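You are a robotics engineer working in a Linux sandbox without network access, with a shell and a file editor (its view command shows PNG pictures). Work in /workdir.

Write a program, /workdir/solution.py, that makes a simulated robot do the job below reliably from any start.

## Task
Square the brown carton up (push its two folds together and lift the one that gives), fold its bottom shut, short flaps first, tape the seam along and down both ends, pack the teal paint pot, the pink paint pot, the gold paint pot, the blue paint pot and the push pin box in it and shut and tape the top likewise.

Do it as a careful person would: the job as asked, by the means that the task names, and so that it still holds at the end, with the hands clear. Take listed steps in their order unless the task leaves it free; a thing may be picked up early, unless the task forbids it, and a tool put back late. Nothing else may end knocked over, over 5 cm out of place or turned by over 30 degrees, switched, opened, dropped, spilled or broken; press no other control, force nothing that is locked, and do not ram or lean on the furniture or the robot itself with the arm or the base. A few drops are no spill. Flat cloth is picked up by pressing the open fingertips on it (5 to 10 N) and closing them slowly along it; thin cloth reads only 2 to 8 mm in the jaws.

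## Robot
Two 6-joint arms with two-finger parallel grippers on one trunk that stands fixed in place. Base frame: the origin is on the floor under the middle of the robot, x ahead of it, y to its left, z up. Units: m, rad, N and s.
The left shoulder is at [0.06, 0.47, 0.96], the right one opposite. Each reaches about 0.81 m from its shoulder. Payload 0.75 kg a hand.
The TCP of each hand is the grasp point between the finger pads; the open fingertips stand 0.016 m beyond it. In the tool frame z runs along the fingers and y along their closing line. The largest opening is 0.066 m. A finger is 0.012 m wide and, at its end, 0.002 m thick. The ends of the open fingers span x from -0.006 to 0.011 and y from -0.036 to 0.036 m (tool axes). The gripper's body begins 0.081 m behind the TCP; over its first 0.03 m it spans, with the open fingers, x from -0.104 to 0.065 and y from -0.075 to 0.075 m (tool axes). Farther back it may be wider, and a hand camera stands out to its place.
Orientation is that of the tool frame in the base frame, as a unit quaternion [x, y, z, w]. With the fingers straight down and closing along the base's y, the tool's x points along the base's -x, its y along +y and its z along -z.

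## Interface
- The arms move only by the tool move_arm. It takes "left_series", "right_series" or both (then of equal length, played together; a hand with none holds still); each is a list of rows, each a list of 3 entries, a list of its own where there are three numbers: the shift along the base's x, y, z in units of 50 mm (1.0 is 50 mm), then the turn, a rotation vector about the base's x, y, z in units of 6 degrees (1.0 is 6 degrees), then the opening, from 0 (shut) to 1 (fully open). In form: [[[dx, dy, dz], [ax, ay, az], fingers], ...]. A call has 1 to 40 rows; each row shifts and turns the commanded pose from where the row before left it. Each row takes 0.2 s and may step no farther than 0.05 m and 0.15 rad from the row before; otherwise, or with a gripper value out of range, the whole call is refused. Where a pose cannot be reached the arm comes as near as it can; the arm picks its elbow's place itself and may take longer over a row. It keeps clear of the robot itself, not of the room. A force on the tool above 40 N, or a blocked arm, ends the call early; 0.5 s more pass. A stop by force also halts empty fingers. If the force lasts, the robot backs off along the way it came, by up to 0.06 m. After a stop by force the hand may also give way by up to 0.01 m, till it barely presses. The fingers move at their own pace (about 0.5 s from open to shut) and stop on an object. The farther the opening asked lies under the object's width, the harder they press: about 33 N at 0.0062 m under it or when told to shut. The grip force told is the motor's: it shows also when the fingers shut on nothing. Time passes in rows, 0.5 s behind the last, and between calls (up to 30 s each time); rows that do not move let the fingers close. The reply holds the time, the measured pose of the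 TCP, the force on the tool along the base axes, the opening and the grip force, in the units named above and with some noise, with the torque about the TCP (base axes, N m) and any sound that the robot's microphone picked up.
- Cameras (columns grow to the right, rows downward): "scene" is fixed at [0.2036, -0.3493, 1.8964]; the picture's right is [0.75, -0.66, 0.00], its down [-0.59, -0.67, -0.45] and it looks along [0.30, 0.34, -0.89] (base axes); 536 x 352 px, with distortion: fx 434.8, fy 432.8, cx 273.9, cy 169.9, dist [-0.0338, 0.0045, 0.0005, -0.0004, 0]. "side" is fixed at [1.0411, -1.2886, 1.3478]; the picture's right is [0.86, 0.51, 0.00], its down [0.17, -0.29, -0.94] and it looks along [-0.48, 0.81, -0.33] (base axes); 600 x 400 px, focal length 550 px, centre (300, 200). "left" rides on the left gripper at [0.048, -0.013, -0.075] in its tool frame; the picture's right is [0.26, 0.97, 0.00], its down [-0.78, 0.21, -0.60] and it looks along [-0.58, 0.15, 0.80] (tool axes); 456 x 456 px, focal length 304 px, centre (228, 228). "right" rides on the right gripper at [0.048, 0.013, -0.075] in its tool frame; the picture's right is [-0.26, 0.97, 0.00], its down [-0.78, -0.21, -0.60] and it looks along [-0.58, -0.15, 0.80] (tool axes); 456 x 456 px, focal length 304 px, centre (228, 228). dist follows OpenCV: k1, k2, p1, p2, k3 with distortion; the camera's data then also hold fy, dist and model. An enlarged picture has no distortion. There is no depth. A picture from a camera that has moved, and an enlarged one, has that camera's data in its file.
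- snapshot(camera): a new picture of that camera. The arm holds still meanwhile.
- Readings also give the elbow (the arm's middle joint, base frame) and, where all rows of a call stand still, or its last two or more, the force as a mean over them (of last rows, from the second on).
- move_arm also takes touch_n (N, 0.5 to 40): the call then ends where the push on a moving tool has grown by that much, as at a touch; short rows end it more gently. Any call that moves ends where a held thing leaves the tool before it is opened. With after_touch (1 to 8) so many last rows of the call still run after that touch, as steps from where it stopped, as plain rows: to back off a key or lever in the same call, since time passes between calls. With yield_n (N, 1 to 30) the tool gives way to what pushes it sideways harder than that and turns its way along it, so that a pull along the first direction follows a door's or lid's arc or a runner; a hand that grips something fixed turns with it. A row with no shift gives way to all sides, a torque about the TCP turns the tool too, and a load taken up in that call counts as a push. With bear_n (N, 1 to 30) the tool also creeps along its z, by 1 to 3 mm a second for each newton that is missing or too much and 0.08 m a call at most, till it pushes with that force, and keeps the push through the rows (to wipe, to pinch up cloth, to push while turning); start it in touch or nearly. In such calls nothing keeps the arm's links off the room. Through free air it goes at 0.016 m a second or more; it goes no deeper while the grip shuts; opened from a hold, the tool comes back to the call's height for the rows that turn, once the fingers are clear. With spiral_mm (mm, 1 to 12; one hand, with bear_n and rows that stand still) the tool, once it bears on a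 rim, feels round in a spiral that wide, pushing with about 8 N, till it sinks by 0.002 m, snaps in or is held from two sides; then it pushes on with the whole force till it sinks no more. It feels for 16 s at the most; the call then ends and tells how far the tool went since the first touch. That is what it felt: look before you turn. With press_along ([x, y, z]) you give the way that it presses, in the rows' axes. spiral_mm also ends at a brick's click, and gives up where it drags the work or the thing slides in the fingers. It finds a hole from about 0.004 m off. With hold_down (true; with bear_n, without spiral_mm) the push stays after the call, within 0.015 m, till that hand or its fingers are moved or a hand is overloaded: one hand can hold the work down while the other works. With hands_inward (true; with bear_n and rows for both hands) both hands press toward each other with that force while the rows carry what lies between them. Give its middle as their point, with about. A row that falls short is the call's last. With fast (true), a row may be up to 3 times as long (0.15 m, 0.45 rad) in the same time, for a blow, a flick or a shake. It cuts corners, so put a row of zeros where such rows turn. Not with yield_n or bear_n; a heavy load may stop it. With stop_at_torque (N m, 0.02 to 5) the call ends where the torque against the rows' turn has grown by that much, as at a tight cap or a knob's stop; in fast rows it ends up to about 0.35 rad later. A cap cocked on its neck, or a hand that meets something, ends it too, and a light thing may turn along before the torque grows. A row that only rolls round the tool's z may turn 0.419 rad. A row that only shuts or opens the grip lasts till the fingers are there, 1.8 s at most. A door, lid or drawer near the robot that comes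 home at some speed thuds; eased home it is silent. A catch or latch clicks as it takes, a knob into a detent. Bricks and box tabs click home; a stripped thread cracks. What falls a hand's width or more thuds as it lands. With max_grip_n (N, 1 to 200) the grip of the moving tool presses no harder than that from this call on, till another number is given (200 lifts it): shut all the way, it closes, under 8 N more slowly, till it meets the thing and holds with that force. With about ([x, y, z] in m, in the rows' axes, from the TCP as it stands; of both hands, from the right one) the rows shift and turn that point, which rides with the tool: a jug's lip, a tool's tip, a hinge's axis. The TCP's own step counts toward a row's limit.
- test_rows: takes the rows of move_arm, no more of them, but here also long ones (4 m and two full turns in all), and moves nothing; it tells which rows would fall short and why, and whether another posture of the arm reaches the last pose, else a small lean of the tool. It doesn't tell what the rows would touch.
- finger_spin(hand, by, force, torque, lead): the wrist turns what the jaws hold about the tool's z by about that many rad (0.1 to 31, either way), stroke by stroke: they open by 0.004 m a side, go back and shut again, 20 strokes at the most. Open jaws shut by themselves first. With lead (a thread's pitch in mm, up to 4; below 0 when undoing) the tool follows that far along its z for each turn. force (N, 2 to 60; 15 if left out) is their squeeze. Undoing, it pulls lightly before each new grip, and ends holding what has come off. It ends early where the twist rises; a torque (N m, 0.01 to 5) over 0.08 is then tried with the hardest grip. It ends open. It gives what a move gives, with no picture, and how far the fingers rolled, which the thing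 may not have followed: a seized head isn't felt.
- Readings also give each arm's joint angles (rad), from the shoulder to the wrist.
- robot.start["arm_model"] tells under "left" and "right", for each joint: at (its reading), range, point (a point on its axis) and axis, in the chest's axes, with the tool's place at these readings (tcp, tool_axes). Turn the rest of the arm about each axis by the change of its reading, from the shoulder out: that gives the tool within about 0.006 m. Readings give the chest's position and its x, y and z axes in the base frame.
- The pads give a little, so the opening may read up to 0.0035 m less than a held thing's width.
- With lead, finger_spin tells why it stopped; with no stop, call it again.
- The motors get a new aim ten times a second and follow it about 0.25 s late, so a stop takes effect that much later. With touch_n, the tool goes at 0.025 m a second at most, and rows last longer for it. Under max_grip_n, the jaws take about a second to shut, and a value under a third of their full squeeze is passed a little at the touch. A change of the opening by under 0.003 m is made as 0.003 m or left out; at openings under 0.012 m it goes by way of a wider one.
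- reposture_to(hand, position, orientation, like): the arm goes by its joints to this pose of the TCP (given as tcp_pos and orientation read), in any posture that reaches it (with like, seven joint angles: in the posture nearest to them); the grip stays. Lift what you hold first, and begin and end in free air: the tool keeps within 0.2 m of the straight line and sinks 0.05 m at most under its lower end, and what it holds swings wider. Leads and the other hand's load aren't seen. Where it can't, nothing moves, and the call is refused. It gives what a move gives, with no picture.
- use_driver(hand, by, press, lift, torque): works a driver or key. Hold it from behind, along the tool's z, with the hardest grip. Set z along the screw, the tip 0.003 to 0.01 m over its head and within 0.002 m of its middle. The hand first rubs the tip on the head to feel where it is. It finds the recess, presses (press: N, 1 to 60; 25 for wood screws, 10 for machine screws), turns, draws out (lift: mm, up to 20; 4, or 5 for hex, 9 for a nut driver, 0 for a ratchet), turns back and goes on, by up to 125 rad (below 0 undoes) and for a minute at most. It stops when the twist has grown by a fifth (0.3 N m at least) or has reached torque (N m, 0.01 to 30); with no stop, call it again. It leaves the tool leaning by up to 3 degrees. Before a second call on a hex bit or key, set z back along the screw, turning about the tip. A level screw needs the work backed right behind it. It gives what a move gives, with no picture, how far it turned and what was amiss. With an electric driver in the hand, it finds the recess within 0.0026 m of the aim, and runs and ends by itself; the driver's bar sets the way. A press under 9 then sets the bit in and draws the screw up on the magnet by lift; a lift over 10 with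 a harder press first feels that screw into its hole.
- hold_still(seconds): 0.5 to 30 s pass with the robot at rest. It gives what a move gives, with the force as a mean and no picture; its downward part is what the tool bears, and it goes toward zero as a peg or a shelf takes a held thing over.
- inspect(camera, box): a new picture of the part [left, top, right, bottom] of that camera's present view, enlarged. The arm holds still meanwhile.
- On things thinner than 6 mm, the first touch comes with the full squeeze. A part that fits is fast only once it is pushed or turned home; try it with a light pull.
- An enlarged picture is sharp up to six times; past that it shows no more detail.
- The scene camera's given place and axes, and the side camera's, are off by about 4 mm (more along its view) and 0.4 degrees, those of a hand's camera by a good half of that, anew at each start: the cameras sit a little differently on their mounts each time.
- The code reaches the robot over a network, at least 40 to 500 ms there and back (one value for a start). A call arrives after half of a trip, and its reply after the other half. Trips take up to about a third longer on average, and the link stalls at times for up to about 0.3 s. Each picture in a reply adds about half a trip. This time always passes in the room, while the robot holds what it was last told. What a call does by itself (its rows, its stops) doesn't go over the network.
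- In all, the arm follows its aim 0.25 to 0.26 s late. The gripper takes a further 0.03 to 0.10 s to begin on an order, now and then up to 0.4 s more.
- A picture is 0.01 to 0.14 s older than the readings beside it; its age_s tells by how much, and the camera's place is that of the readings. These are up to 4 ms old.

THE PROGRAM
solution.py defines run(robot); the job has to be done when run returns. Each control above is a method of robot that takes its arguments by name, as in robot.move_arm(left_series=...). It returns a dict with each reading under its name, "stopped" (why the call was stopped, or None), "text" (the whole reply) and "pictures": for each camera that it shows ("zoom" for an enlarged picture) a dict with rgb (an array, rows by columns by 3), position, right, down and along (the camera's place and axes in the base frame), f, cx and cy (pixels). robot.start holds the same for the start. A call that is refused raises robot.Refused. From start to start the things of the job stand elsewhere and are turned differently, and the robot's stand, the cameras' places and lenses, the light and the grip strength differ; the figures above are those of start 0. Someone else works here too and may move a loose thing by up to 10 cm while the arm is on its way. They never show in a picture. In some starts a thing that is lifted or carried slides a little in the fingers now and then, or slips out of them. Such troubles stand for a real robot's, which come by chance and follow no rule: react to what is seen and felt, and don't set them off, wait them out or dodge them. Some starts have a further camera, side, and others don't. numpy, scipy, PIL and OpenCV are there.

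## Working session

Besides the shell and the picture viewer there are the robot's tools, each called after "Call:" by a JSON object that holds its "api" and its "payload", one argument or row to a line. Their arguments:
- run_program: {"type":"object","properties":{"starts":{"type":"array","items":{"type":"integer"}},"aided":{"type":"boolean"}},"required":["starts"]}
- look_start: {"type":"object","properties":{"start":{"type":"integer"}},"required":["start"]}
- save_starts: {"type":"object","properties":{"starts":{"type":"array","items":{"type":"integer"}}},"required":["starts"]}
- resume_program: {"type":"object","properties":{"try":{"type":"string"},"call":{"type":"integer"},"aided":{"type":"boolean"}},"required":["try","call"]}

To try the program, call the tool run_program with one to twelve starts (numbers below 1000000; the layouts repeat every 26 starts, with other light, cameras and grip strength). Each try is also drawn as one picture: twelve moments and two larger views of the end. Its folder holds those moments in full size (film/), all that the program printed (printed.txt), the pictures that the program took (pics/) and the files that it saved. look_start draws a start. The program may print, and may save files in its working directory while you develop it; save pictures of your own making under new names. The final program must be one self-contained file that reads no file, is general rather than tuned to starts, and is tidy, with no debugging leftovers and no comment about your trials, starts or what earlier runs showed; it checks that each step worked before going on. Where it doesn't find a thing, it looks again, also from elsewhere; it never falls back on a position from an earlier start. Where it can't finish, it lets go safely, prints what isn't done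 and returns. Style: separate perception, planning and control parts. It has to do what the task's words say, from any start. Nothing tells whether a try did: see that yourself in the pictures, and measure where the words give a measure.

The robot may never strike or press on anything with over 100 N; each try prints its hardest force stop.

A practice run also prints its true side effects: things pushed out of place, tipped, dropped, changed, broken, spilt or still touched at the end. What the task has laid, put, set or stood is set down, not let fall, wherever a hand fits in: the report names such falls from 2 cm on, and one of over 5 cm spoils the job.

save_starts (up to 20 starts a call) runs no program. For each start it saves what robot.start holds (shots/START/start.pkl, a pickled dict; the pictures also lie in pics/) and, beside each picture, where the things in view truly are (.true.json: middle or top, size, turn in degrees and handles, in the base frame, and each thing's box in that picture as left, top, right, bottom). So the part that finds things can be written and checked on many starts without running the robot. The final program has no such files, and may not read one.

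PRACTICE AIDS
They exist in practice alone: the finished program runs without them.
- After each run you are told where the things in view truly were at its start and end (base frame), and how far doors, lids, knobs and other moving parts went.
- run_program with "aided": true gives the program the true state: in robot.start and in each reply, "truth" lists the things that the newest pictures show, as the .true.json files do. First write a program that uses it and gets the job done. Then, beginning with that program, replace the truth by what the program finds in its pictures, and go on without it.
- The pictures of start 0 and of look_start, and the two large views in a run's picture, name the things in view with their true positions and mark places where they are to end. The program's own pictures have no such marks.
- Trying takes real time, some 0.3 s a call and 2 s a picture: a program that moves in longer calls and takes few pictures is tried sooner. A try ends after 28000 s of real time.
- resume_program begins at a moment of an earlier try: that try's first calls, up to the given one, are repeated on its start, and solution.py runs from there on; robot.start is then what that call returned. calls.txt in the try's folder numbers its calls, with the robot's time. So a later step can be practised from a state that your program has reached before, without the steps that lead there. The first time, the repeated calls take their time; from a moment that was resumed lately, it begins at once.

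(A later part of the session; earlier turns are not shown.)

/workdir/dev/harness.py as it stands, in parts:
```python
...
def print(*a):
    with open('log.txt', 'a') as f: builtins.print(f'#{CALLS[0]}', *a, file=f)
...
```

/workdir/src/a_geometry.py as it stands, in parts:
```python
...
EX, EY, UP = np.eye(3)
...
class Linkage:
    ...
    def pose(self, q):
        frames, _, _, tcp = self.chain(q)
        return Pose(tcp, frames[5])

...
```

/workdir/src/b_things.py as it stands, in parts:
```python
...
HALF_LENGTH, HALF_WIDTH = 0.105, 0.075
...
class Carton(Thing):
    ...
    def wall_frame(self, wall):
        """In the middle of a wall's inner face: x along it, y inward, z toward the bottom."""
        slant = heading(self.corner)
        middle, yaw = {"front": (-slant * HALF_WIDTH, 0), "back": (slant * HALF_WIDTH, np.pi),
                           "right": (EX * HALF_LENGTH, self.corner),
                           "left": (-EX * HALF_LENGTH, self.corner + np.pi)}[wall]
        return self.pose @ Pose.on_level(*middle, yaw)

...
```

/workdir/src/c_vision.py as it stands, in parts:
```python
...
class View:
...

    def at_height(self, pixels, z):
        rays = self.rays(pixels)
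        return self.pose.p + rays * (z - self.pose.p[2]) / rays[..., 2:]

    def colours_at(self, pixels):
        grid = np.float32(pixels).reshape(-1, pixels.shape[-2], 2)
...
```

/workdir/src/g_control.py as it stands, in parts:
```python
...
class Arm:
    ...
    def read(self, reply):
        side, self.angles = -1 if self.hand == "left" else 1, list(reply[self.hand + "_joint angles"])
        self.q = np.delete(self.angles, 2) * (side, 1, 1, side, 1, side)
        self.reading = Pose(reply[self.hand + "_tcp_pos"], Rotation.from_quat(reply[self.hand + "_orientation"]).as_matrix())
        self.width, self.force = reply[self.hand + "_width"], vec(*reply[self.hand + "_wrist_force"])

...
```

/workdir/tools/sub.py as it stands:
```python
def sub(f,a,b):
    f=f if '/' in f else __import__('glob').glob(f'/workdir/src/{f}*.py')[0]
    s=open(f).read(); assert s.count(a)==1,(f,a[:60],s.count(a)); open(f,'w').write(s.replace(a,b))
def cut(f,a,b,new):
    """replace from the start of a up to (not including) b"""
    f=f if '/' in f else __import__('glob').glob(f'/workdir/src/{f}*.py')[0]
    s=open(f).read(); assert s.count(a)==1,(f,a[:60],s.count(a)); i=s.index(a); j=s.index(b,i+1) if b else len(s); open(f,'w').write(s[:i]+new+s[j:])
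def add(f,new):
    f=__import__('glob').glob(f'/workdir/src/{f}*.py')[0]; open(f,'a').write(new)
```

```bash
cd /workdir && cat src/g_control.py; cat src/f_steps.py | sed -n 1,120p
```

```text
# ======================================================================================
# Control: moving the arms and taking pictures
# ======================================================================================

FRICTION = vec(0.0052, 0.0108, 0.0075, 0.0022, 0.0017, 0.006)     # how far each joint trails its command
SOFTNESS = vec(0.010, 0.005, 0.005, 0.017, 0.012, 0.02)           # how far each joint gives, in rad per N m
ROW_SHIFT, ROW_TURN = 0.05, rad(6)
NO_PUSH = np.zeros(3)


class Blocked(Trouble):
    """A move ended early."""


def camera_pose(picture):
    return Pose(picture["position"], np.column_stack([picture["right"], picture["down"], picture["along"]]))


class Arm:
    """One arm: its readings, what it was last told, and how to tell it so that it gets where it should.

    `push` is the force that it is to exert at the point `contact` of the tool. `held` names what it holds and `hold`
    is that thing's pose in the tool frame; the balls `load` fill it, and its `weight` hangs at the point `centre`.
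    """

    def __init__(self, hand, start):
        self.hand = hand
        self.nominal = self.linkage = Linkage(hand)
        self.read(start)
        self.mount = self.reading.inverse() @ camera_pose(start["pictures"][hand])
        self.opening = min(self.width, FULL_OPENING)
        self.unload()
        self.rest()

    def unload(self):
        self.held, self.hold, self.load = None, None, NO_LOAD
        self.weight, self.centre, self.contact = 0.0, np.zeros(3), UP * FINGERTIP

    def take_up(self, name, hold):
        self.held, self.hold, self.load = name, hold, filling(Thing(name, hold).boxes())
        if name == GUN:
            self.weight, self.centre, self.contact = GUN_WEIGHT, hold(GUN_CENTRE), hold(ROLLER)

    def check_hold(self):
        if not fits_in(self.held, self.width):
            raise Trouble(f"the {self.held} is not in the {self.hand} hand")

    def read(self, reply):
        side, self.angles = -1 if self.hand == "left" else 1, list(reply[self.hand + "_joint angles"])
        self.q = np.delete(self.angles, 2) * (side, 1, 1, side, 1, side)
        self.reading = Pose(reply[self.hand + "_tcp_pos"], Rotation.from_quat(reply[self.hand + "_orientation"]).as_matrix())
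        self.width, self.force = reply[self.hand + "_width"], vec(*reply[self.hand + "_wrist_force"])

    def rest(self):
        """Makes the arm's present place its goal."""
        self.goal, self.driven = self.q, self.q
        self.heading, self.bias, self.push = np.zeros(6), np.zeros(6), NO_PUSH
        self.aim = self.aims_for([self.q], NO_PUSH)[0]

    @property
    def pose(self):
        return self.linkage.pose(self.q)

    @property
    def target(self):
        return self.linkage.pose(self.goal)

    @property
    def balls(self):
        return self.linkage.balls(self.q, self.width, self.load)

    def missing(self, way):
        """How far the point of contact trails its goal along a way, and the force that would make up for that."""
        lag = (self.target(self.contact) - self.pose(self.contact)) @ unit(way)
        return lag, lag / (SOFTNESS @ self.linkage.torques(self.goal, unit(way), self.target(self.contact)) ** 2)

    def aims_for(self, track, push):
        """The poses to command along a joint track while the push changes evenly, allowing for sag and friction."""
        aims = []
        for self.goal, self.push in zip(track, np.linspace(self.push, push, len(track) + 1)[1:]):
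            tool = self.nominal.pose(self.goal)
            torques = (self.nominal.torques(self.goal, self.push, tool(self.contact))
                       + self.nominal.torques(self.goal, UP * self.weight, tool(self.centre)))
            driven = self.goal + SOFTNESS * torques
            self.heading, self.driven = np.clip(self.heading + (driven - self.driven) / 0.003, -1, 1), driven
            aims.append(self.nominal.pose(driven - self.nominal.sag(self.goal) + FRICTION * self.heading + self.bias))
        return aims

    def rows_for(self, aims):
        rows = []
        for aim in aims:
            gap, self.aim = self.aim.gap_to(aim), aim
            rows.append([(gap[:3] / ROW_SHIFT).tolist(), (gap[3:] / ROW_TURN).tolist(), self.opening / FULL_OPENING])
        return rows


class Rig:
    """The robot's two arms and its cameras."""

    def __init__(self, robot):
        self.robot, self.sounds = robot, []
        self.arms = {hand: Arm(hand, robot.start) for hand in HANDS}
        self.left, self.right = (self.arms[hand] for hand in HANDS)
        self.scene, self.scene_error, self.gains = robot.start["pictures"]["scene"], np.zeros(6), {}

    def other(self, arm):
        return self.left if arm is self.right else self.right

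    def spread(self):
        """How much farther apart the hands are than they were sent."""
        return np.linalg.norm(self.right.pose.p - self.left.pose.p) - np.linalg.norm(self.right.target.p - self.left.target.p)

    def call(self, name, **arguments):
        try:
            reply = getattr(self.robot, name)(**arguments)
        except self.robot.Refused as refusal:
            raise Trouble(f"{name} was refused: {refusal}")
        for arm in self.arms.values():
            if arm.hand + "_tcp_pos" in reply:
                arm.read(reply)
        self.sounds += [line for line in reply["text"].splitlines() if line.startswith("heard")]
        return reply

    def anchor(self):
        """Makes the robot's aims known, at the start and after a stop, by sending the arms to where they are."""
        for arm in self.arms.values():
            arm.rest()
            self.call("reposture_to", hand=arm.hand, position=arm.aim.p.tolist(), like=arm.angles,
                      orientation=Rotation.from_matrix(arm.aim.R).as_quat().tolist())

    def play(self, tracks, pushes=None, **options):
        """Plays joint tracks of equal length, one for each arm that moves, ending with the given pushes."""
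        aims = {arm: [arm.aim] + arm.aims_for(track, (pushes or {}).get(arm, arm.push)) for arm, track in tracks.items()}
        rows = {arm: [] for arm in aims}
        for i in range(1, len(next(iter(aims.values())))):
            gaps = {arm: poses[i - 1].gap_to(poses[i]) for arm, poses in aims.items()}
            parts = max(len(between(poses[i - 1], poses[i], 0.048, 0.145)) for poses in aims.values())
            for arm, poses in aims.items():
                rows[arm] += arm.rows_for([poses[i - 1].moved(gaps[arm] * (k + 1) / parts) for k in range(parts)])
        for first in range(0, len(next(iter(rows.values()))), 40):
            reply = self.call("move_arm", **{arm.hand + "_series": r[first:first + 40] for arm, r in rows.items()}, **options)
            short = [f"{key}: {value}" for key, value in reply.items() if "out of reach" in key]
            if reply["stopped"] or short:
                self.anchor()
                raise Blocked(reply["stopped"] or short[0])

    def follow(self, ways, step=0.015, step_angle=0.08, pushes=None):
        """Moves arms together on straight ways through their poses, of which each has equally many."""
        ways = {arm: [arm.target] + list(poses) for arm, poses in ways.items()}
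        fine = {arm: [] for arm in ways}
        for i in range(1, len(next(iter(ways.values())))):
            parts = max(len(between(poses[i - 1], poses[i], step, step_angle)) for poses in ways.values())
            for arm, poses in ways.items():
                gap = poses[i - 1].gap_to(poses[i])
                fine[arm] += [poses[i - 1].moved(gap * (k + 1) / parts) for k in range(parts)]
        tracks = {arm: arm.linkage.joints(poses) for arm, poses in fine.items()}
        for arm, track in tracks.items():
            if not (attainable(track) and np.abs(np.diff([arm.goal, *track], axis=0)).max() < 2.5):
                raise Trouble(f"the {arm.hand} arm cannot follow that way")
        self.play(tracks, pushes)

    def shift(self, arm, by, step=0.015):
        self.follow({arm: [arm.target.shifted(by)]}, step)

    def press(self, pushes, rows=4):
        """Changes the arms' pushes where they stand."""
        self.play({arm: [arm.goal] * rows for arm in pushes}, pushes)

    def bear(self, pushes, farthest=0.03):
        """Lets arms go on along their pushes until they truly exert them. Gives how far each went."""
        starts = {arm: arm.target.p for arm in pushes}
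        self.press(pushes)
        for _ in range(8):
            ahead = {arm: max((arm.pose.p - arm.target.p) @ unit(push), 0) for arm, push in pushes.items()}
            if max(ahead.values()) < 0.0015:
                break
            if any(np.linalg.norm(arm.target.p - start) > farthest for arm, start in starts.items()):
                raise Trouble("a hand met nothing to press on")
            self.follow({arm: [arm.target.shifted(unit(push) * ahead[arm])] for arm, push in pushes.items()}, 0.005)
        return {arm: arm.target.p - start for arm, start in starts.items()}

    def touch_down(self, arm):
        """Lowers a hand by small steps until it trails them, as it has met something, and rests it there."""
        free, force = arm.missing(-UP)[0], arm.force[2]
        for _ in range(14):
            self.shift(arm, -UP * 0.002)
            lag = arm.missing(-UP)[0]
            if lag > max(free, 0) + 0.003 or lag > free + 0.001 and arm.force[2] > force + 18:
                return self.follow({arm: [arm.target.shifted(UP * lag)]}, pushes={arm: -UP})
        raise Trouble("a hand met nothing to rest on")

    def drive(self, poses, ways, most):
        """Moves arms to poses against a resistance, pushing along some ways as hard as it takes. Gives the worst lag."""
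        forces = {arm: np.linalg.norm(arm.push) for arm in poses}
        self.follow({arm: [pose] for arm, pose in poses.items()}, 0.006, pushes={arm: unit(ways[arm]) * forces[arm] for arm in poses})
        for _ in range(4):
            lacks = {arm: arm.missing(ways[arm]) for arm in poses}
            worst = max(abs(lag) for lag, _ in lacks.values())
            changed = {arm: np.clip(forces[arm] + 0.8 * lack, 0, most) for arm, (_, lack) in lacks.items()}
            if worst < 0.0035 or all(abs(changed[arm] - forces[arm]) < 0.5 for arm in poses):
                break
            forces = changed
            self.press({arm: unit(ways[arm]) * forces[arm] for arm in poses}, 3)
        return worst

    def settle(self, *arms, within=0.0015):
        """Corrects arms in free air until they are where they were sent."""
        for _ in range(3):
            gaps = {arm: arm.pose.gap_to(arm.target) * (1, 1, 1, 0.1, 0.1, 0.1) for arm in arms}
            off = [arm for arm in arms if np.abs(gaps[arm]).max() > within]
            if not off:
                return
            for arm in off:
                error = arm.goal - arm.q
                arm.bias = np.clip(arm.bias + error * (error * arm.heading > 0), -0.03, 0.03)
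                arm.heading = np.where(np.abs(error) > 0.002, np.sign(error), arm.heading)
            self.play({arm: [arm.goal] for arm in off})

    def grip(self, openings, force=200):
        """Opens or shuts grippers where they stand."""
        for arm, opening in openings.items():
            arm.opening = opening
        self.play({arm: [arm.goal] * 2 for arm in openings}, max_grip_n=force)

    def wait(self, seconds):
        self.call("hold_still", seconds=seconds)

    def view(self, camera, picture, pose):
        """A view in true colours, with the parts of the robot that may hide things in it."""
        middles, radii = (np.concatenate(part) for part in zip(*(arm.linkage.balls(arm.q, arm.width) for arm in self.arms.values())))
        apart = np.linalg.norm(middles - pose.p, axis=1) > radii + 0.012
        hiding = middles[apart], radii[apart]
        if self.gains.get(camera) is None:
            self.gains[camera] = white_balance(View(picture, pose, hiding))
        return View(picture, pose, hiding, 1.0 if self.gains[camera] is None else self.gains[camera], 0.004 * (camera in HANDS))

    def hand_view(self, arm):
        picture = self.call("snapshot", camera=arm.hand)["pictures"][arm.hand]
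        return self.view(arm.hand, picture, arm.pose @ arm.mount.moved(arm.linkage.camera_error))

    def scene_view(self, middle=None, radius=0.0):
        """The scene camera's whole picture, or an enlarged part round a point."""
        whole = View(self.scene, camera_pose(self.scene).moved(self.scene_error))
        low, high = np.zeros(2), whole.size
        if middle is not None:
            pixel, depth = whole.project(middle)
            reach = max(radius * whole.focal / depth, 30)
            low, high = np.clip(pixel - reach, 0, whole.size - 40), np.clip(pixel + reach, 40, whole.size)
        picture = self.call("inspect", camera="scene", box=[int(v) for v in (*low, *high)])["pictures"]["zoom"]
        return self.view("scene", picture, camera_pose(picture).moved(self.scene_error))


# ======================================================================================
# Planning: the hands' ways for each step
# ======================================================================================

FLAT_PLACE = (0.445, 0.10, rad(-96))        # x, y and yaw of the carton while it is squared,
STAND_PLACE = (0.42, -0.02, rad(-90))       # while it is stood up,
FOLD_PLACE = (0.405, -0.02, rad(-58))       # while its short flaps are folded,
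WORK_PLACE = (0.422, -0.052, rad(-32))      # while it is shut and taped,
PACK_PLACE = (0.39, 0.0, 0.0)               # and while it is packed
WORK_SPACE = [cuboid((0.2, -0.21, 0), (0.62, 0.27, 1)), cuboid((0.38, -0.275, 0), (0.52, 0.34, 1)),
              cuboid((0.2, -0.31, 0), (0.39, 0, 1)), drum(*WORK_PLACE[:2], 0.2, 0, 1)]
SQUARING = np.radians([2, 8, 16, 28, 42, 56, 70, 86])
HUNG_CORNER = rad(35)
ROLLED = rad(58)
COVERING = rad(25)                  # a long flap at this angle keeps the short ones down
FOLDED = rad(41)                    # and at this one it lies under a finger that comes down beside the seam
FOLD_OPENING, RAISE_OPENING, PINCH_OPENING, ROLL_OPENING = 0.046, 0.056, 0.04, 0.03


def leaning(toward, angle):
    """The way down, leant toward a level direction."""
    return -UP * math.cos(angle) + toward * math.sin(angle)


def fingertips(point, axes):
    """The tool's pose with the middle of its fingertips at a point."""
    return Pose(point - axes[:, 2] * FINGERTIP, axes)


def backed(pose, by):
    return pose.shifted(-pose.R[:, 2] * by)


def pokes(leans=(0, 15, 30)):
    """Orientations of the tool for pressing down with shut fingers, each with its cost."""
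    for lean in leans:
        for azimuth, roll in itertools.product(degrees(0, 360, 45) if lean else (0,), degrees(0, 180, 45)):
            yield lean / 60, tool_axes(leaning(heading(azimuth), rad(lean)), heading(roll))


def grasp(thing, lean, azimuth):
    """The tool's pose at the sides of a pot or the pin box, with the fingers leant toward an azimuth."""
    height = 0.029 if thing.name == PINS else 0.034
    return Pose(thing.pose.p + UP * height, tool_axes(leaning(heading(azimuth), lean), heading(azimuth + np.pi / 2)))


def grasp_ways(thing, lean, short=0.0):
    """Ways to a grasp. At the end of its reach, the hand may take a thing so far short of its middle."""
    for azimuth in thing.pose.yaw + (np.radians((-90, 90)) if thing.name == PINS else degrees(0, 360, 15)):
        grip = grasp(thing, lean, azimuth).shifted((UP * 0.25 - heading(azimuth)) * short)
        yield 0, [backed(grip, 0.075 - 2 * short).shifted(UP * 3 * short), grip]


def free_spots(thing, hand, obstacles, keep_clear):
    """Places on the table, nearest first, where a thing is out of the way and can be taken from straight above."""
    spots = level_grid((0.33, -0.62), (0.62, 0.62), thing.pose.p[2], 0.025).reshape(-1, 3)
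    middles = spots + UP * 0.02
    reach = np.linalg.norm((spots - SHOULDER[hand])[:, :2], axis=1)
    spots = spots[(reach < 0.56) & (Boxes(obstacles).distance(middles).min(1) > 0.075)
                  & (Boxes(keep_clear).distance(middles).min(1) > 0.05)]
    return spots[np.linalg.norm(spots - thing.pose.p, axis=1).argsort()]


def shifting_ways(thing, grip, spots, obstacles):
    """Ways to carry a thing from where it is gripped to one of some spots: just clear of the table where they are free."""
    lines = thing.pose.p + UP * 0.02 + (spots - thing.pose.p) * np.linspace(0.2, 1, 12)[:, None, None]
    free = Boxes(obstacles).distance(lines).min((0, 2)) > 0.04
    for lift, chosen in ((0.009, spots[free][:25]), (0.048, spots[:10])):
        for spot, angle in itertools.product(chosen, np.radians((0, -35, 35, -70, 70))):
            end = grip.turned(UP * angle, thing.pose.p).shifted(spot - thing.pose.p)
            cost = np.linalg.norm(spot - thing.pose.p) * 4 + abs(angle) / 4 + lift * 30
            yield cost, [grip.shifted(UP * lift), end.shifted(UP * lift), end, backed(end, 0.06)]


def setting_ways(spots, hold):
    """Ways to set a held thing down on one of some spots."""
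    for (rank, spot), yaw in itertools.product(enumerate(spots), degrees(0, 360, 30)):
        down = Pose.on_level(*spot, yaw) @ hold.inverse()
        yield rank / 12, [down.shifted(UP * 0.06), down, backed(down, 0.06)]


def sliding_ways(carton, goal, hand):
    """Ways to press on the flat carton and to take it along to its goal."""
    start = carton.wall_frame("front")
    spot = vec(-0.055 if hand == "left" else 0.2, BOARD, 0)
    gap = start.gap_to(goal.wall_frame("front"))
    for cost, axes in pokes():
        poses = [fingertips(start.moved(gap * share)(spot), axes) for share in np.linspace(0, 1, 5)]
        yield cost, [poses[0].shifted(UP * 0.1)] + poses + [poses[-1].shifted(UP * 0.05)]


def fold_way(carton, hand, slant):
    """A hand's way at its fold of the flat carton: above it, beside it, then against it at each angle of SQUARING."""
    front = carton.wall_frame("front")
    across, foot = front.R[:, 0], front.p - UP * BOARD
    inward, poses = across if hand == "left" else -across, []
    for corner in SQUARING:
        if hand == "left":
            tilt, fold = max(rad(11), corner - rad(38)), foot - across * (HALF_LENGTH + BOARD * math.sin(corner))
        else:
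            tilt, fold = slant, foot + across * (HALF_LENGTH + 0.151 * math.cos(corner) + BOARD * math.sin(corner))
            fold = fold + UP * max(0.151 * math.sin(corner) - 0.008, 0)
        tip = fold - inward * 0.006 * math.cos(tilt) + UP * 0.006 * math.sin(tilt)
        poses.append(fingertips(tip, tool_axes(leaning(inward, tilt), np.cross(UP, inward))))
    beside = poses[0].shifted(-inward * 0.008)
    return [beside.shifted(UP * 0.09), beside] + poses


def raising_ways(carton):
    """Ways to pinch the lying carton's upper bottom flap, to let the carton hang level and to stand it up."""
    flap = carton.flap_frame("back", BOTTOM, 0)
    hung = standing_carton(*STAND_PLACE, carton.wall_frame("front").p[2] - BOARD, HUNG_CORNER).flap_frame("back", BOTTOM, 0)
    for pitch, yaw in itertools.product((38, 42, 46, 50), (20, 28, 36)):
        grip = Pose((0.03, 0, 0.054), turn_about(1, -rad(yaw)) @ tool_axes(-UP, EY))
        pinch = (flap @ grip).turned(flap.R[:, 0] * rad(pitch))
        end, inward = hung @ grip, hung.R[:, 1]
        lift = UP * 0.17 + level(end.p - pinch.p) * 0.4
        yield pitch / 30 + yaw / 150, [backed(pinch, 0.05), pinch, (flap @ grip).shifted(lift),
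```

```bash
cd /workdir && sed -n 121,345p src/f_steps.py; sed -n 1,40p src/a_geometry.py; cat > tools/unused.py <<'E'
import re,glob,ast,collections
src=''.join(open(f).read() for f in sorted(glob.glob('/workdir/src/*.py')))
t=ast.parse(src); names=set()
for n in ast.walk(t):
    if isinstance(n,(ast.FunctionDef,ast.ClassDef)): names.add(n.name)
    elif isinstance(n,ast.Name) and isinstance(n.ctx,ast.Store): names.add(n.id)
    elif isinstance(n,ast.Attribute) and isinstance(n.ctx,ast.Store): names.add(n.attr)
    elif isinstance(n,ast.alias): names.add(n.asname or n.name)
    elif isinstance(n,ast.arg): names.add(n.arg)
loads=collections.Counter()
for n in ast.walk(t):
    if isinstance(n,ast.Name) and isinstance(n.ctx,ast.Load): loads[n.id]+=1
    elif isinstance(n,ast.Attribute) and isinstance(n.ctx,ast.Load): loads[n.attr]+=1
print('never read:',sorted(n for n in names if not loads[n] and not n.startswith('__')))
for f in ast.walk(t):
    if isinstance(f,ast.FunctionDef):
        st={n.id for n in ast.walk(f) if isinstance(n,ast.Name) and isinstance(n.ctx,ast.Store)}|{a.arg for a in f.args.args}
        ld={n.id for n in ast.walk(f) if isinstance(n,ast.Name) and isinstance(n.ctx,ast.Load)}
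        u=st-ld-{'_','self'}
        if u: print(f.name,u)
L=[len(l) for l in src.split('\n')]; print('lines',len(L),'>120:',sum(x>120 for x in L),'>140:',sum(x>140 for x in L),'max',max(L))
E
python3 tools/unused.py
```

```text
                                       end.shifted(UP * 0.05 + inward * 0.035), end.shifted(UP * 0.016 + inward * 0.035), end, backed(end, 0.07)]


def slid_to(carton, place):
    """The carton's states as it is slid to a place (x, y, yaw)."""
    shift, angle = level(vec(*place) - carton.pose.p), wrap(2 * (place[2] - carton.pose.yaw)) / 2
    return [carton.slid(*(shift * share)[:2], angle * share) for share in np.linspace(0, 1, int(abs(angle) / 0.2) + 2)]


def carried(carton, place, bends):
    """The carton's states as it is lifted, bent to some corner angles, carried to a place (x, y, yaw) and set down."""
    states = [carton] + [carton.changed(corner=corner) for corner in bends]
    states += slid_to(states[-1], place)[1:]
    return [carton] + [state.changed(state.pose.shifted(UP * 0.012)) for state in states] + states[-1:]


def wall_for(carton, walls, hand):
    """Of two opposite walls, the one on a hand's side."""
    return max(walls, key=lambda wall: carton.wall_frame(wall).p[1] * SHOULDER[hand][1])


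def steering_ways(cartons, wall):
    """Ways to pinch a wall's upper flap, to hold it upright and to lead the carton through a row of states."""
    end = cartons[0].upper_end
    for lean, aside in itertools.product((0, 12, -12, 24, -24), (0, -0.04, 0.04) if wall in LONG_WALLS else (0,)):
        grip = Pose((aside, 0, end * 0.057), turn_about(1, rad(lean)) @ tool_axes(-UP * end, EY))
        poses = [carton.flap_frame(wall, end, 0) @ grip for carton in cartons]
        pinch = Pose(cartons[0].flap_frame(wall, end)((aside, 0, end * 0.063)) - UP * 0.006, poses[0].R)
        yield abs(lean) / 50 + abs(aside) * 5, [pinch.shifted(UP * 0.07), pinch] + poses + [poses[-1].shifted(UP * 0.055)]


def folding_angles(carton, walls, farthest):
    """The angles through which some upper flaps are pushed, from well before they are met."""
    side = np.sign(farthest)
    first = side * (min(side * carton.flaps[wall, carton.upper_end] for wall in walls) - rad(22))
    return np.linspace(first, farthest, int(abs(farthest - first) / 0.21) + 2)


def folding_ways(carton, wall, angles, opening=0):
    """Ways for the fingertips to push an upper flap through some angles, inward or outward; they begin above it.

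    Open fingers go astride the flap, so that a pad pushes it.
    """
    end, side = carton.upper_end, np.sign(angles[-1] - angles[0])
    leans = (26, 12, 40) if side > 0 else (12, 0)
    levers = np.interp(angles, np.radians((0, 45, 90, 140)), (0.063, 0.06, 0.052, 0.042)) - 0.1 * opening
    along, inward = carton.flap_frame(wall, end, 0).R.T[:2]
    flaps = [carton.flap_frame(wall, end, angle) for angle in angles]
    for lean, skew, roll in itertools.product(leans, (0, -8, 8, -16, 16, -28, 28), [np.pi / 2] if opening else degrees(0, 180, 22.5)):
        poses = []
        for angle, flap, lever in zip(angles, flaps, levers):
            fingers = unit(leaning(inward, min(rad(lean), rad(156) - angle)) + along * math.tan(rad(skew)))
            axes = tool_axes(fingers, along) @ turn_about(2, roll)
            stand_off = BOARD / 2 + np.abs(flap.R[:, 1] @ axes) @ (0.006, 0.002, 0)
            ahead = axes[:, 1] * math.copysign(opening / 2, axes[:, 1] @ inward)
            poses.append(fingertips(flap((0, -side * stand_off, end * lever)) + ahead, axes))
        yield abs(lean - leans[0]) / 60 + abs(skew) / 70, [poses[0].shifted(UP * 0.06)] + poses


def folding_pushes(carton, wall, angles, down):
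    """The ways to push on a flap at each angle: across it, and so much toward its hinge, which keeps the carton down."""
    end, side = carton.upper_end, np.sign(angles[-1] - angles[0])
    return [carton.flap_frame(wall, end, angle).R @ (0, side, -down * end * max(math.cos(angle), 0)) for angle in angles]


def rolling_ways(carton, wall, angles):
    """Ways for the left hand to pinch an upper long flap by its near end, to roll it through some angles and to leave it."""
    end, upright = carton.upper_end, carton.wall_frame(wall)
    near = np.sign(upright.R[:, 0] @ (SHOULDER["left"] - upright.p))
    for lean in (70, 65, 75, 60):
        fingers = -vec(near * math.sin(rad(lean)), 0, end * math.cos(rad(lean)))
        poses = [carton.flap_frame(wall, end, angle) @ Pose((near * 0.086, 0, end * 0.052), tool_axes(fingers, EY)) for angle in angles]
        yield abs(lean - 70) / 40, [backed(poses[0], 0.055)] + poses + [backed(poses[-1], 0.05)]


def holding_ways(carton, wall, steps):
    """Ways for open fingers to hold both short flaps down near a long wall for so many steps, and to leave them."""
    along, inward = carton.wall_frame(wall).R.T[:2]
    point = carton.pose.p - inward * 0.027 + UP * (SHORT_HINGE - 0.010)
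    for lean, roll in itertools.product((0, -5, 5, -10), (0, -7, 7, -14, 14)):
        down = fingertips(point, tool_axes(leaning(inward, rad(lean)), along) @ turn_about(2, rad(roll)))
        yield abs(lean) / 40 + abs(roll) / 25, [backed(down, 0.075)] + [down] * steps + [backed(down, 0.075)]


def overturned(carton, table, sense):
    """The carton's states as it is slid straight, lifted, rolled over about the line through its long walls and set down."""
    straight = carton.slid(*(STAND_PLACE[:2] - carton.pose.p[:2]), wrap(2 * (PACK_PLACE[2] - carton.pose.yaw)) / 2).pose
    raised = Pose((*STAND_PLACE[:2], table + 0.185), straight.R)
    rolling = [raised.turned(raised.R[:, 1] * sense * angle) for angle in degrees(0, 181, 20)]
    down = Pose(upright_carton(*PACK_PLACE, table).pose.p, rolling[-1].R)
    return [carton.changed(pose) for pose in [carton.pose, straight] + rolling + [down.shifted(UP * 0.025), down]]


def clamping_ways(cartons, wall):
    """Ways for the open fingertips to bear on a long wall through a row of states. Leant much, they would not lift it."""
    lifted = cartons[0].upper_end != cartons[-1].upper_end
    for sliding, landing, aside in itertools.product(np.radians((12, 24, 36)), np.radians((12, 16)[:1 + lifted]), (0, 0.012, -0.012, 0.024, -0.024)):
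        poses = []
        for carton in cartons:
            frame = carton.wall_frame(wall)
            lean = frame.R[2, 2] * (sliding if not (lifted and poses) else landing if frame.R[2, 2] < 0 else rad(8))
            tip = frame((aside, -BOARD - 0.006 * abs(math.sin(lean)), -0.01))
            poses.append(fingertips(tip, frame.R @ turn_about(0, -lean) @ tool_axes(EY, EX)))
        yield (sliding + 2 * landing) / 3 + 12 * abs(aside), [backed(poses[0], 0.035), backed(poses[0], 0.008)] + poses + [backed(poses[-1], 0.035)]


POT_CORNER = 0.074                  # how far from the carton's middle the pots are to stand, along its length


def entries(pose):
    """Poses above the open carton from which the tool may go straight to a pose within."""
    for slant in (0, 0.5, 1):
        way = UP + level(pose.R[:, 2] / pose.R[2, 2]) * slant
        yield pose.shifted(way * 0.19)


def packing_ways(carton, name, hold):
    """Ways to lower a held thing into the carton: a pot toward a corner, the pin box into the middle."""
    if name == PINS:
        places = itertools.product((0,), (0, 0.012, -0.012, 0.024, -0.024), degrees(0, 360, 12))
    else:
        turns = np.radians((22, -22, 30, -30, 38, -38)) - math.atan2(hold.R[1, 1], hold.R[1, 0])
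        places = itertools.product((0.036, -0.036, 0.041, -0.041), (0.033, -0.033), np.r_[turns, turns + np.pi])
    for (along, across, yaw), tilt in itertools.product(places, (0, 6, -6)):
        foot = carton.floor @ Pose.on_level(along, across, 0.025 * math.sin(rad(abs(tilt))), yaw)
        down = foot @ hold.inverse()
        down = down.turned(down.R[:, 1] * rad(tilt), foot.p)
        for above in entries(down):
            yield abs(tilt) / 6, [above, down]


def nudging_ways(carton, pot):
    """Ways for the shut fingers to go down beside a packed pot and, opening there, to push it on into its corner."""
    floor = carton.floor
    along = floor.inverse()(pot.pose.p)[0]
    outward = floor.R[:, 0] * np.sign(along)
    for lean, side in itertools.product(degrees(12, 37, 4), (1, -1)):
        grip = grasp(pot, lean, floor.yaw + side * np.pi / 2).shifted(-outward * abs(along))
        start, end = grip.shifted(outward * min(abs(along) - 0.043, 0)), grip.shifted(outward * (POT_CORNER - 0.064))
        for above in entries(start):
            yield 0, [above, start, end, above]


GUN_GRIP, GUN_NOSE, GUN_CENTRE = vec(-0.052, -0.018, -0.014), vec(0.148, -0.018, -GUN_MIDDLE), vec(0.025, -0.01, 0)
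GUN_TILT, GUN_OPENING, GUN_WEIGHT = rad(42), 0.054, 4.0
DEEP_GRIP = 0.021                   # a wider grip on the handle is a shallow one, in which the gun swivels
GUN_HOLD = Pose(GUN_GRIP - (0.003, 0, 0.005), turn_about(1, -GUN_TILT) @ np.diag([1, -1, -1])).inverse()
HOLD_DOWN, ROLLING = 17.0, 7.5      # the pushes of the left hand on the carton, and of the roller


def on_its_nose(pose, angle):
    """The pose of the lying gun with its handle raised."""
    return pose.turned(pose.R[:, 1] * angle, pose(GUN_NOSE))


def raising_gun_ways(gun):
    """Ways to take the gun's handle from above and to raise it in an arc, the hand keeping its orientation."""
    for lean, pitch, yaw in itertools.product((0, 2, -2, 4, -4), (0, 6), (0, 3, -3, 6, -6, 9, -9)):
        gripped = gun.pose.turned(UP * rad(yaw), gun.pose(GUN_GRIP))
        axes = gripped.R @ turn(np.radians((lean, pitch, 0))) @ np.diag([1, -1, -1])
        arc = [Pose(on_its_nose(gripped, angle)(GUN_GRIP), axes) for angle in np.linspace(0, GUN_TILT + rad(pitch), 8)]
        yield abs(lean) / 4 + pitch / 15 + abs(yaw) / 12, [arc[0].shifted(UP * 0.11)] + arc + [arc[-1].shifted(UP * 0.06)]


def lowering_gun_ways(place, hold):
    """The other way round, for the gun as it lies in the hand."""
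    tool = hold.inverse()
    tilt, grip = math.asin(tool.R[0, 2]), vec(tool.p[0] - 0.004, tool.p[1], GUN_GRIP[2])
    for yaw, pitch in itertools.product((0, 3, -3, 6, -6, 10, -10, 15, -15), (0, 6)):
        lying, angle = place.turned(UP * rad(yaw)), tilt + rad(pitch)
        landing = on_its_nose(lying, angle) @ tool
        arc = [Pose(on_its_nose(lying, part)(grip), landing.R) for part in np.linspace(angle, rad(2), 8)[1:]]
        yield abs(yaw) / 15 + pitch / 15, [landing.shifted(UP * 0.07), landing] + arc + [arc[-1].shifted(UP * 0.11)]


class Seam:
    """The roller's way over the shut carton. A place on it is the length rolled from the middle toward the near end."""

    FLAT = HALF_LENGTH + BOARD
    BEND = ROLLER_RADIUS * np.pi / 2
    WALL = FLAT + BEND
    START, LANDING, CAUGHT, TIP, DOWN, END = -WALL - 0.055, 0.024 - FLAT, -0.05, FLAT - 0.013, WALL + 0.012, WALL + 0.048

    def __init__(self, carton):
        yaw = WORK_PLACE[2] + wrap(2 * (carton.pose.yaw - WORK_PLACE[2])) / 2
        self.frame = Pose.on_level(*carton.pose.p + UP * (LONG_HINGE + BOARD / 2), yaw)

    def at(self, place):
        """The roller's middle, the way out of the carton and the way onward."""
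        far, beyond = -np.sign(place), abs(place) - self.FLAT
        angle = far * np.clip(beyond / ROLLER_RADIUS, 0, np.pi / 2)
        outward, onward = vec(math.sin(angle), 0, math.cos(angle)), vec(-math.cos(angle), 0, math.sin(angle))
        touch = vec(far * min(abs(place), self.FLAT), 0, -max(beyond - self.BEND, 0))
        return self.frame(touch + outward * ROLLER_RADIUS), self.frame.R @ outward, self.frame.R @ onward

    def gun_at(self, place, off=0.0, pitch=None):
        """The gun's pose, so far off the carton. It hangs nose down as far as the near edge, where it is tipped back."""
        if pitch is None:
            pitch = rad(np.interp(place, (-0.12, self.TIP, self.FLAT), (0, -8, -66)))
        middle, outward, _ = self.at(place)
        axes = self.frame.R @ turn_about(1, pitch) @ np.array([(0, 1, 0), (0, 0, -1), (-1, 0, 0)])
        return Pose(middle + outward * off - axes @ ROLLER, axes)

    def parting(self, tool, roller):
        """The tool's poses as the gun is drawn away from the near end and tipped up, till the tape parts."""
        along, across, _ = self.frame.R.T
        return [tool.turned(across * rad(45) * share, roller).shifted((UP * 0.05 - along * 0.11) * share - along * 0.012)
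                for share in np.linspace(0, 1, 9)]


def astride_ways(seam):
    """Ways for the open fingers to press both long flaps shut near the near end."""
    along, across, _ = seam.frame.R.T
    for lean, spot in itertools.product((25, 32, 18), (0.055, 0.065, 0.075)):
        down = fingertips(seam.frame((-spot, 0, 0)), tool_axes(leaning(along, rad(lean)), across))
        yield abs(lean - 25) / 40 + spot * 15, [down.shifted(UP * 0.075), down]


def side_hold_ways(seam):
    """Ways for the shut fingers to hold the carton down beside the tape."""
    along, across, _ = seam.frame.R.T
    for lean, skew, roll in itertools.product((40, 48, 32), (25, 0, 45), degrees(0, 180, 30)):
        toward = along * math.sin(rad(skew)) - across * math.cos(rad(skew))
        down = fingertips(seam.frame((0, 0.06, 0.002)), tool_axes(leaning(toward, rad(lean)), along) @ turn_about(2, roll))
        yield abs(lean - 40) / 40 + abs(skew - 25) / 80, [down.shifted(UP * 0.05), down]
import contextlib
import copy
import itertools
import math
from math import radians as rad

import cv2
import numpy as np
from scipy.spatial.transform import Rotation

# ======================================================================================
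# Geometry
# ======================================================================================

EX, EY, UP = np.eye(3)
HANDS = ("left", "right")


class Trouble(Exception):
    """A step did not work, or cannot be done."""


class NoWay(Trouble):
    """No way was found for a hand."""


def vec(*numbers):
    return np.array(numbers, float)


def degrees(*span):
    return np.radians(np.arange(*span))


def unit(v):
    return np.asarray(v, float) / np.linalg.norm(v)


def level(v):
    """The horizontal part of a vector."""
never read: ['_', 'at_height', 'run', 'sounds']
lines 2630 >120: 121 >140: 13 max 154
```

```bash
cd /workdir && cat > /tmp/e.py <<'E'
from sub import *
sub('g','self.robot, self.sounds = robot, []','self.robot = robot')
sub('g','''        self.sounds += [line for line in reply["text"].splitlines() if line.startswith("heard")]
''','')
sub('c','''    def at_height(self, pixels, z):
        rays = self.rays(pixels)
        return self.pose.p + rays * (z - self.pose.p[2]) / rays[..., 2:]

''','')
sub('b','''        middle, yaw = {"front": (-slant * HALF_WIDTH, 0), "back": (slant * HALF_WIDTH, np.pi),
                           "right": (EX * HALF_LENGTH, self.corner),
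                           "left": (-EX * HALF_LENGTH, self.corner + np.pi)}[wall]''','''        middle, yaw = {"front": (-slant * HALF_WIDTH, 0), "right": (EX * HALF_LENGTH, self.corner),
                       "back": (slant * HALF_WIDTH, np.pi), "left": (-EX * HALF_LENGTH, self.corner + np.pi)}[wall]''')
E
PYTHONPATH=$PYTHONPATH:tools python3 /tmp/e.py; awk 'length>134{print FILENAME":"FNR": "$0}' src/*.py
```

```text
src/b_things.py:33: SHAPES[GUN] = [cuboid((-0.1515, -0.030, -0.016), (-0.0226, -0.008, 0.016), "red"), cuboid((-0.04, -0.028, -0.025), (-0.023, -0.01, -0.016), "red"),
src/b_things.py:40:              "tape": np.array([heading(angle) * 0.05 + (0.0373, 0.0102, z) for angle in degrees(0, 360, 20) for z in (-0.022, 0.022)])}
src/b_things.py:74:         return np.array(shifts + [np.r_[np.cross(axis, self.pose.p - tool.p), axis] * by for axis, by in zip(tool.R.T, (rock, swivel, rock))])
src/c_vision.py:96:         beyond, within = (boxes.pierced(camera.p, camera.p + view.rays(pixels + by * normal, camera) * depth[:, None]) for by in (2.5, -3))
src/d_finding.py:66:     parts = [np.ones(len(slips)), [corner] * (corner > 0), list(flaps.values())] + [[view.wobble] * 3 * (view.wobble > 0) for view in views]
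src/d_finding.py:74:         return thing.changed(pose, thing.corner + bend.sum(), {flap: thing.flaps[flap] + by for flap, by in zip(flaps, folds)}), cameras
src/d_finding.py:92:     It may have rolled, swivelled or rocked in the fingers, so the fit also starts from some such turns that put its parts on their colours.
src/e_planning.py:207:         camera = Pose(point - along * distance * random.uniform(0.88, 1.12), tool_axes(along, random.normal(size=3)) @ turn((-0.33, 0, 0)))
src/f_steps.py:121:                                        end.shifted(UP * 0.05 + inward * 0.035), end.shifted(UP * 0.016 + inward * 0.035), end, backed(end, 0.07)]
src/f_steps.py:192:         poses = [carton.flap_frame(wall, end, angle) @ Pose((near * 0.086, 0, end * 0.052), tool_axes(fingers, EY)) for angle in angles]
src/f_steps.py:217:     for sliding, landing, aside in itertools.product(np.radians((12, 24, 36)), np.radians((12, 16)[:1 + lifted]), (0, 0.012, -0.012, 0.024, -0.024)):
src/f_steps.py:224:         yield (sliding + 2 * landing) / 3 + 12 * abs(aside), [backed(poses[0], 0.035), backed(poses[0], 0.008)] + poses + [backed(poses[-1], 0.035)]
src/h_worker.py:84:         q = viewpoints(self.room(arm, FULL_OPENING, beside=self.rig.other(arm).balls), arm.mount, point, distance, 300, lean, axis, seed)
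src/h_worker.py:142:         (carton, table, scene_error, linkages), fit = calibrate(carton, self.world.table, self.rig.scene_view(carton.pose.p, 0.3), shots)
src/h_worker.py:159:                 guesses = [max((locate(view, guess, guess.pose.p[:2], (reach, reach), turns) for view in views), key=lambda match: match[1])[0]
src/h_worker.py:205:             guesses = [self.carton.changed(flaps={flap: angle}) for angle in (self.carton.flaps[flap], *np.radians((-20, 0, 25, 47, 68, 90)))]
src/h_worker.py:213:             states = [carton.changed(corner=corner) for corner in np.radians((2, 32))] + [standing_carton(*STAND_PLACE, table, HUNG_CORNER)]
src/j_job.py:52:                 lambda hand: [(0, fold_way(self.carton, hand, slant))], FOLD_OPENING, ["table"], [CARTON], EITHER_ROLL[:1]), FOLD_OPENING)
src/j_job.py:80:                 self.right: self.plan(self.right, raising_ways(self.carton), RAISE_OPENING, without=[CARTON])}, RAISE_OPENING)[self.right]
src/j_job.py:99:             return self.plan_both(lambda hand: steering_ways(cartons, wall_for(cartons[-1], walls, hand)), PINCH_OPENING, without=[CARTON])
src/j_job.py:108:         self.world.put(carried(self.carton, place, bends)[-1].changed(flaps={flap: 0.6 * self.carton.flaps[flap] for flap in pinched}))
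src/j_job.py:116:                     return self.plan_both(lambda hand: clamping_ways(states, wall_for(states[0], LONG_WALLS, hand)), FULL_OPENING, without=[CARTON])
src/j_job.py:121:             return {arm: carton.wall_frame(wall_for(states[0], LONG_WALLS, arm.hand)).R[:, 1] * force - UP * down for arm in self.arms}
src/j_job.py:199:             arm, folding_ways(self.carton, wall, angles), 0, WALLS, [(each, flap[1]) for each in SHORT_WALLS + (wall,)], other.balls)},
src/j_job.py:219:                                   else holding_ways(self.carton, second, len(angles)), (ROLL_OPENING, FULL_OPENING), SHORT_WALLS, moving)
src/j_job.py:283:             options += [(score, lean, roll) for score, _ in ranked_ways(room, packing_ways(self.carton, name, hold), None, 0.002, AS_GIVEN, 1)]
src/j_job.py:300:             return {arm: self.plan(arm, packing_ways(self.carton, name, arm.hold), RELEASE_OPENING, ["table"], BOTTOM_FLAPS, least=0.001, rolls=AS_GIVEN)}
src/j_job.py:407:         gun, fit = best_fit(measure_held(views, Thing(GUN, arm.pose @ hold), arm.pose, self.around()) for hold in (arm.hold, self.gun_at_ease))
src/j_job.py:430:             way = best_way(self.room(arm, touching=["table"]).carrying(NO_LOAD), lowering_gun_ways(self.gun_place, arm.hold), arm.goal, rolls=AS_GIVEN)
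src/j_job.py:560:         points = frame([(side * x, 0, 0) for x in np.arange(0, 0.1, 0.01)] + [(side * Seam.FLAT, 0, -z) for z in np.arange(0.015, 0.036, 0.004)])
src/j_job.py:563:             view = self.glance(arm, frame((side * 0.09, 0, -0.02)), 0.3, 0.1 + 0.1 * seed, leaning(-side * frame.R[:, 0], rad(50)), seed)
```

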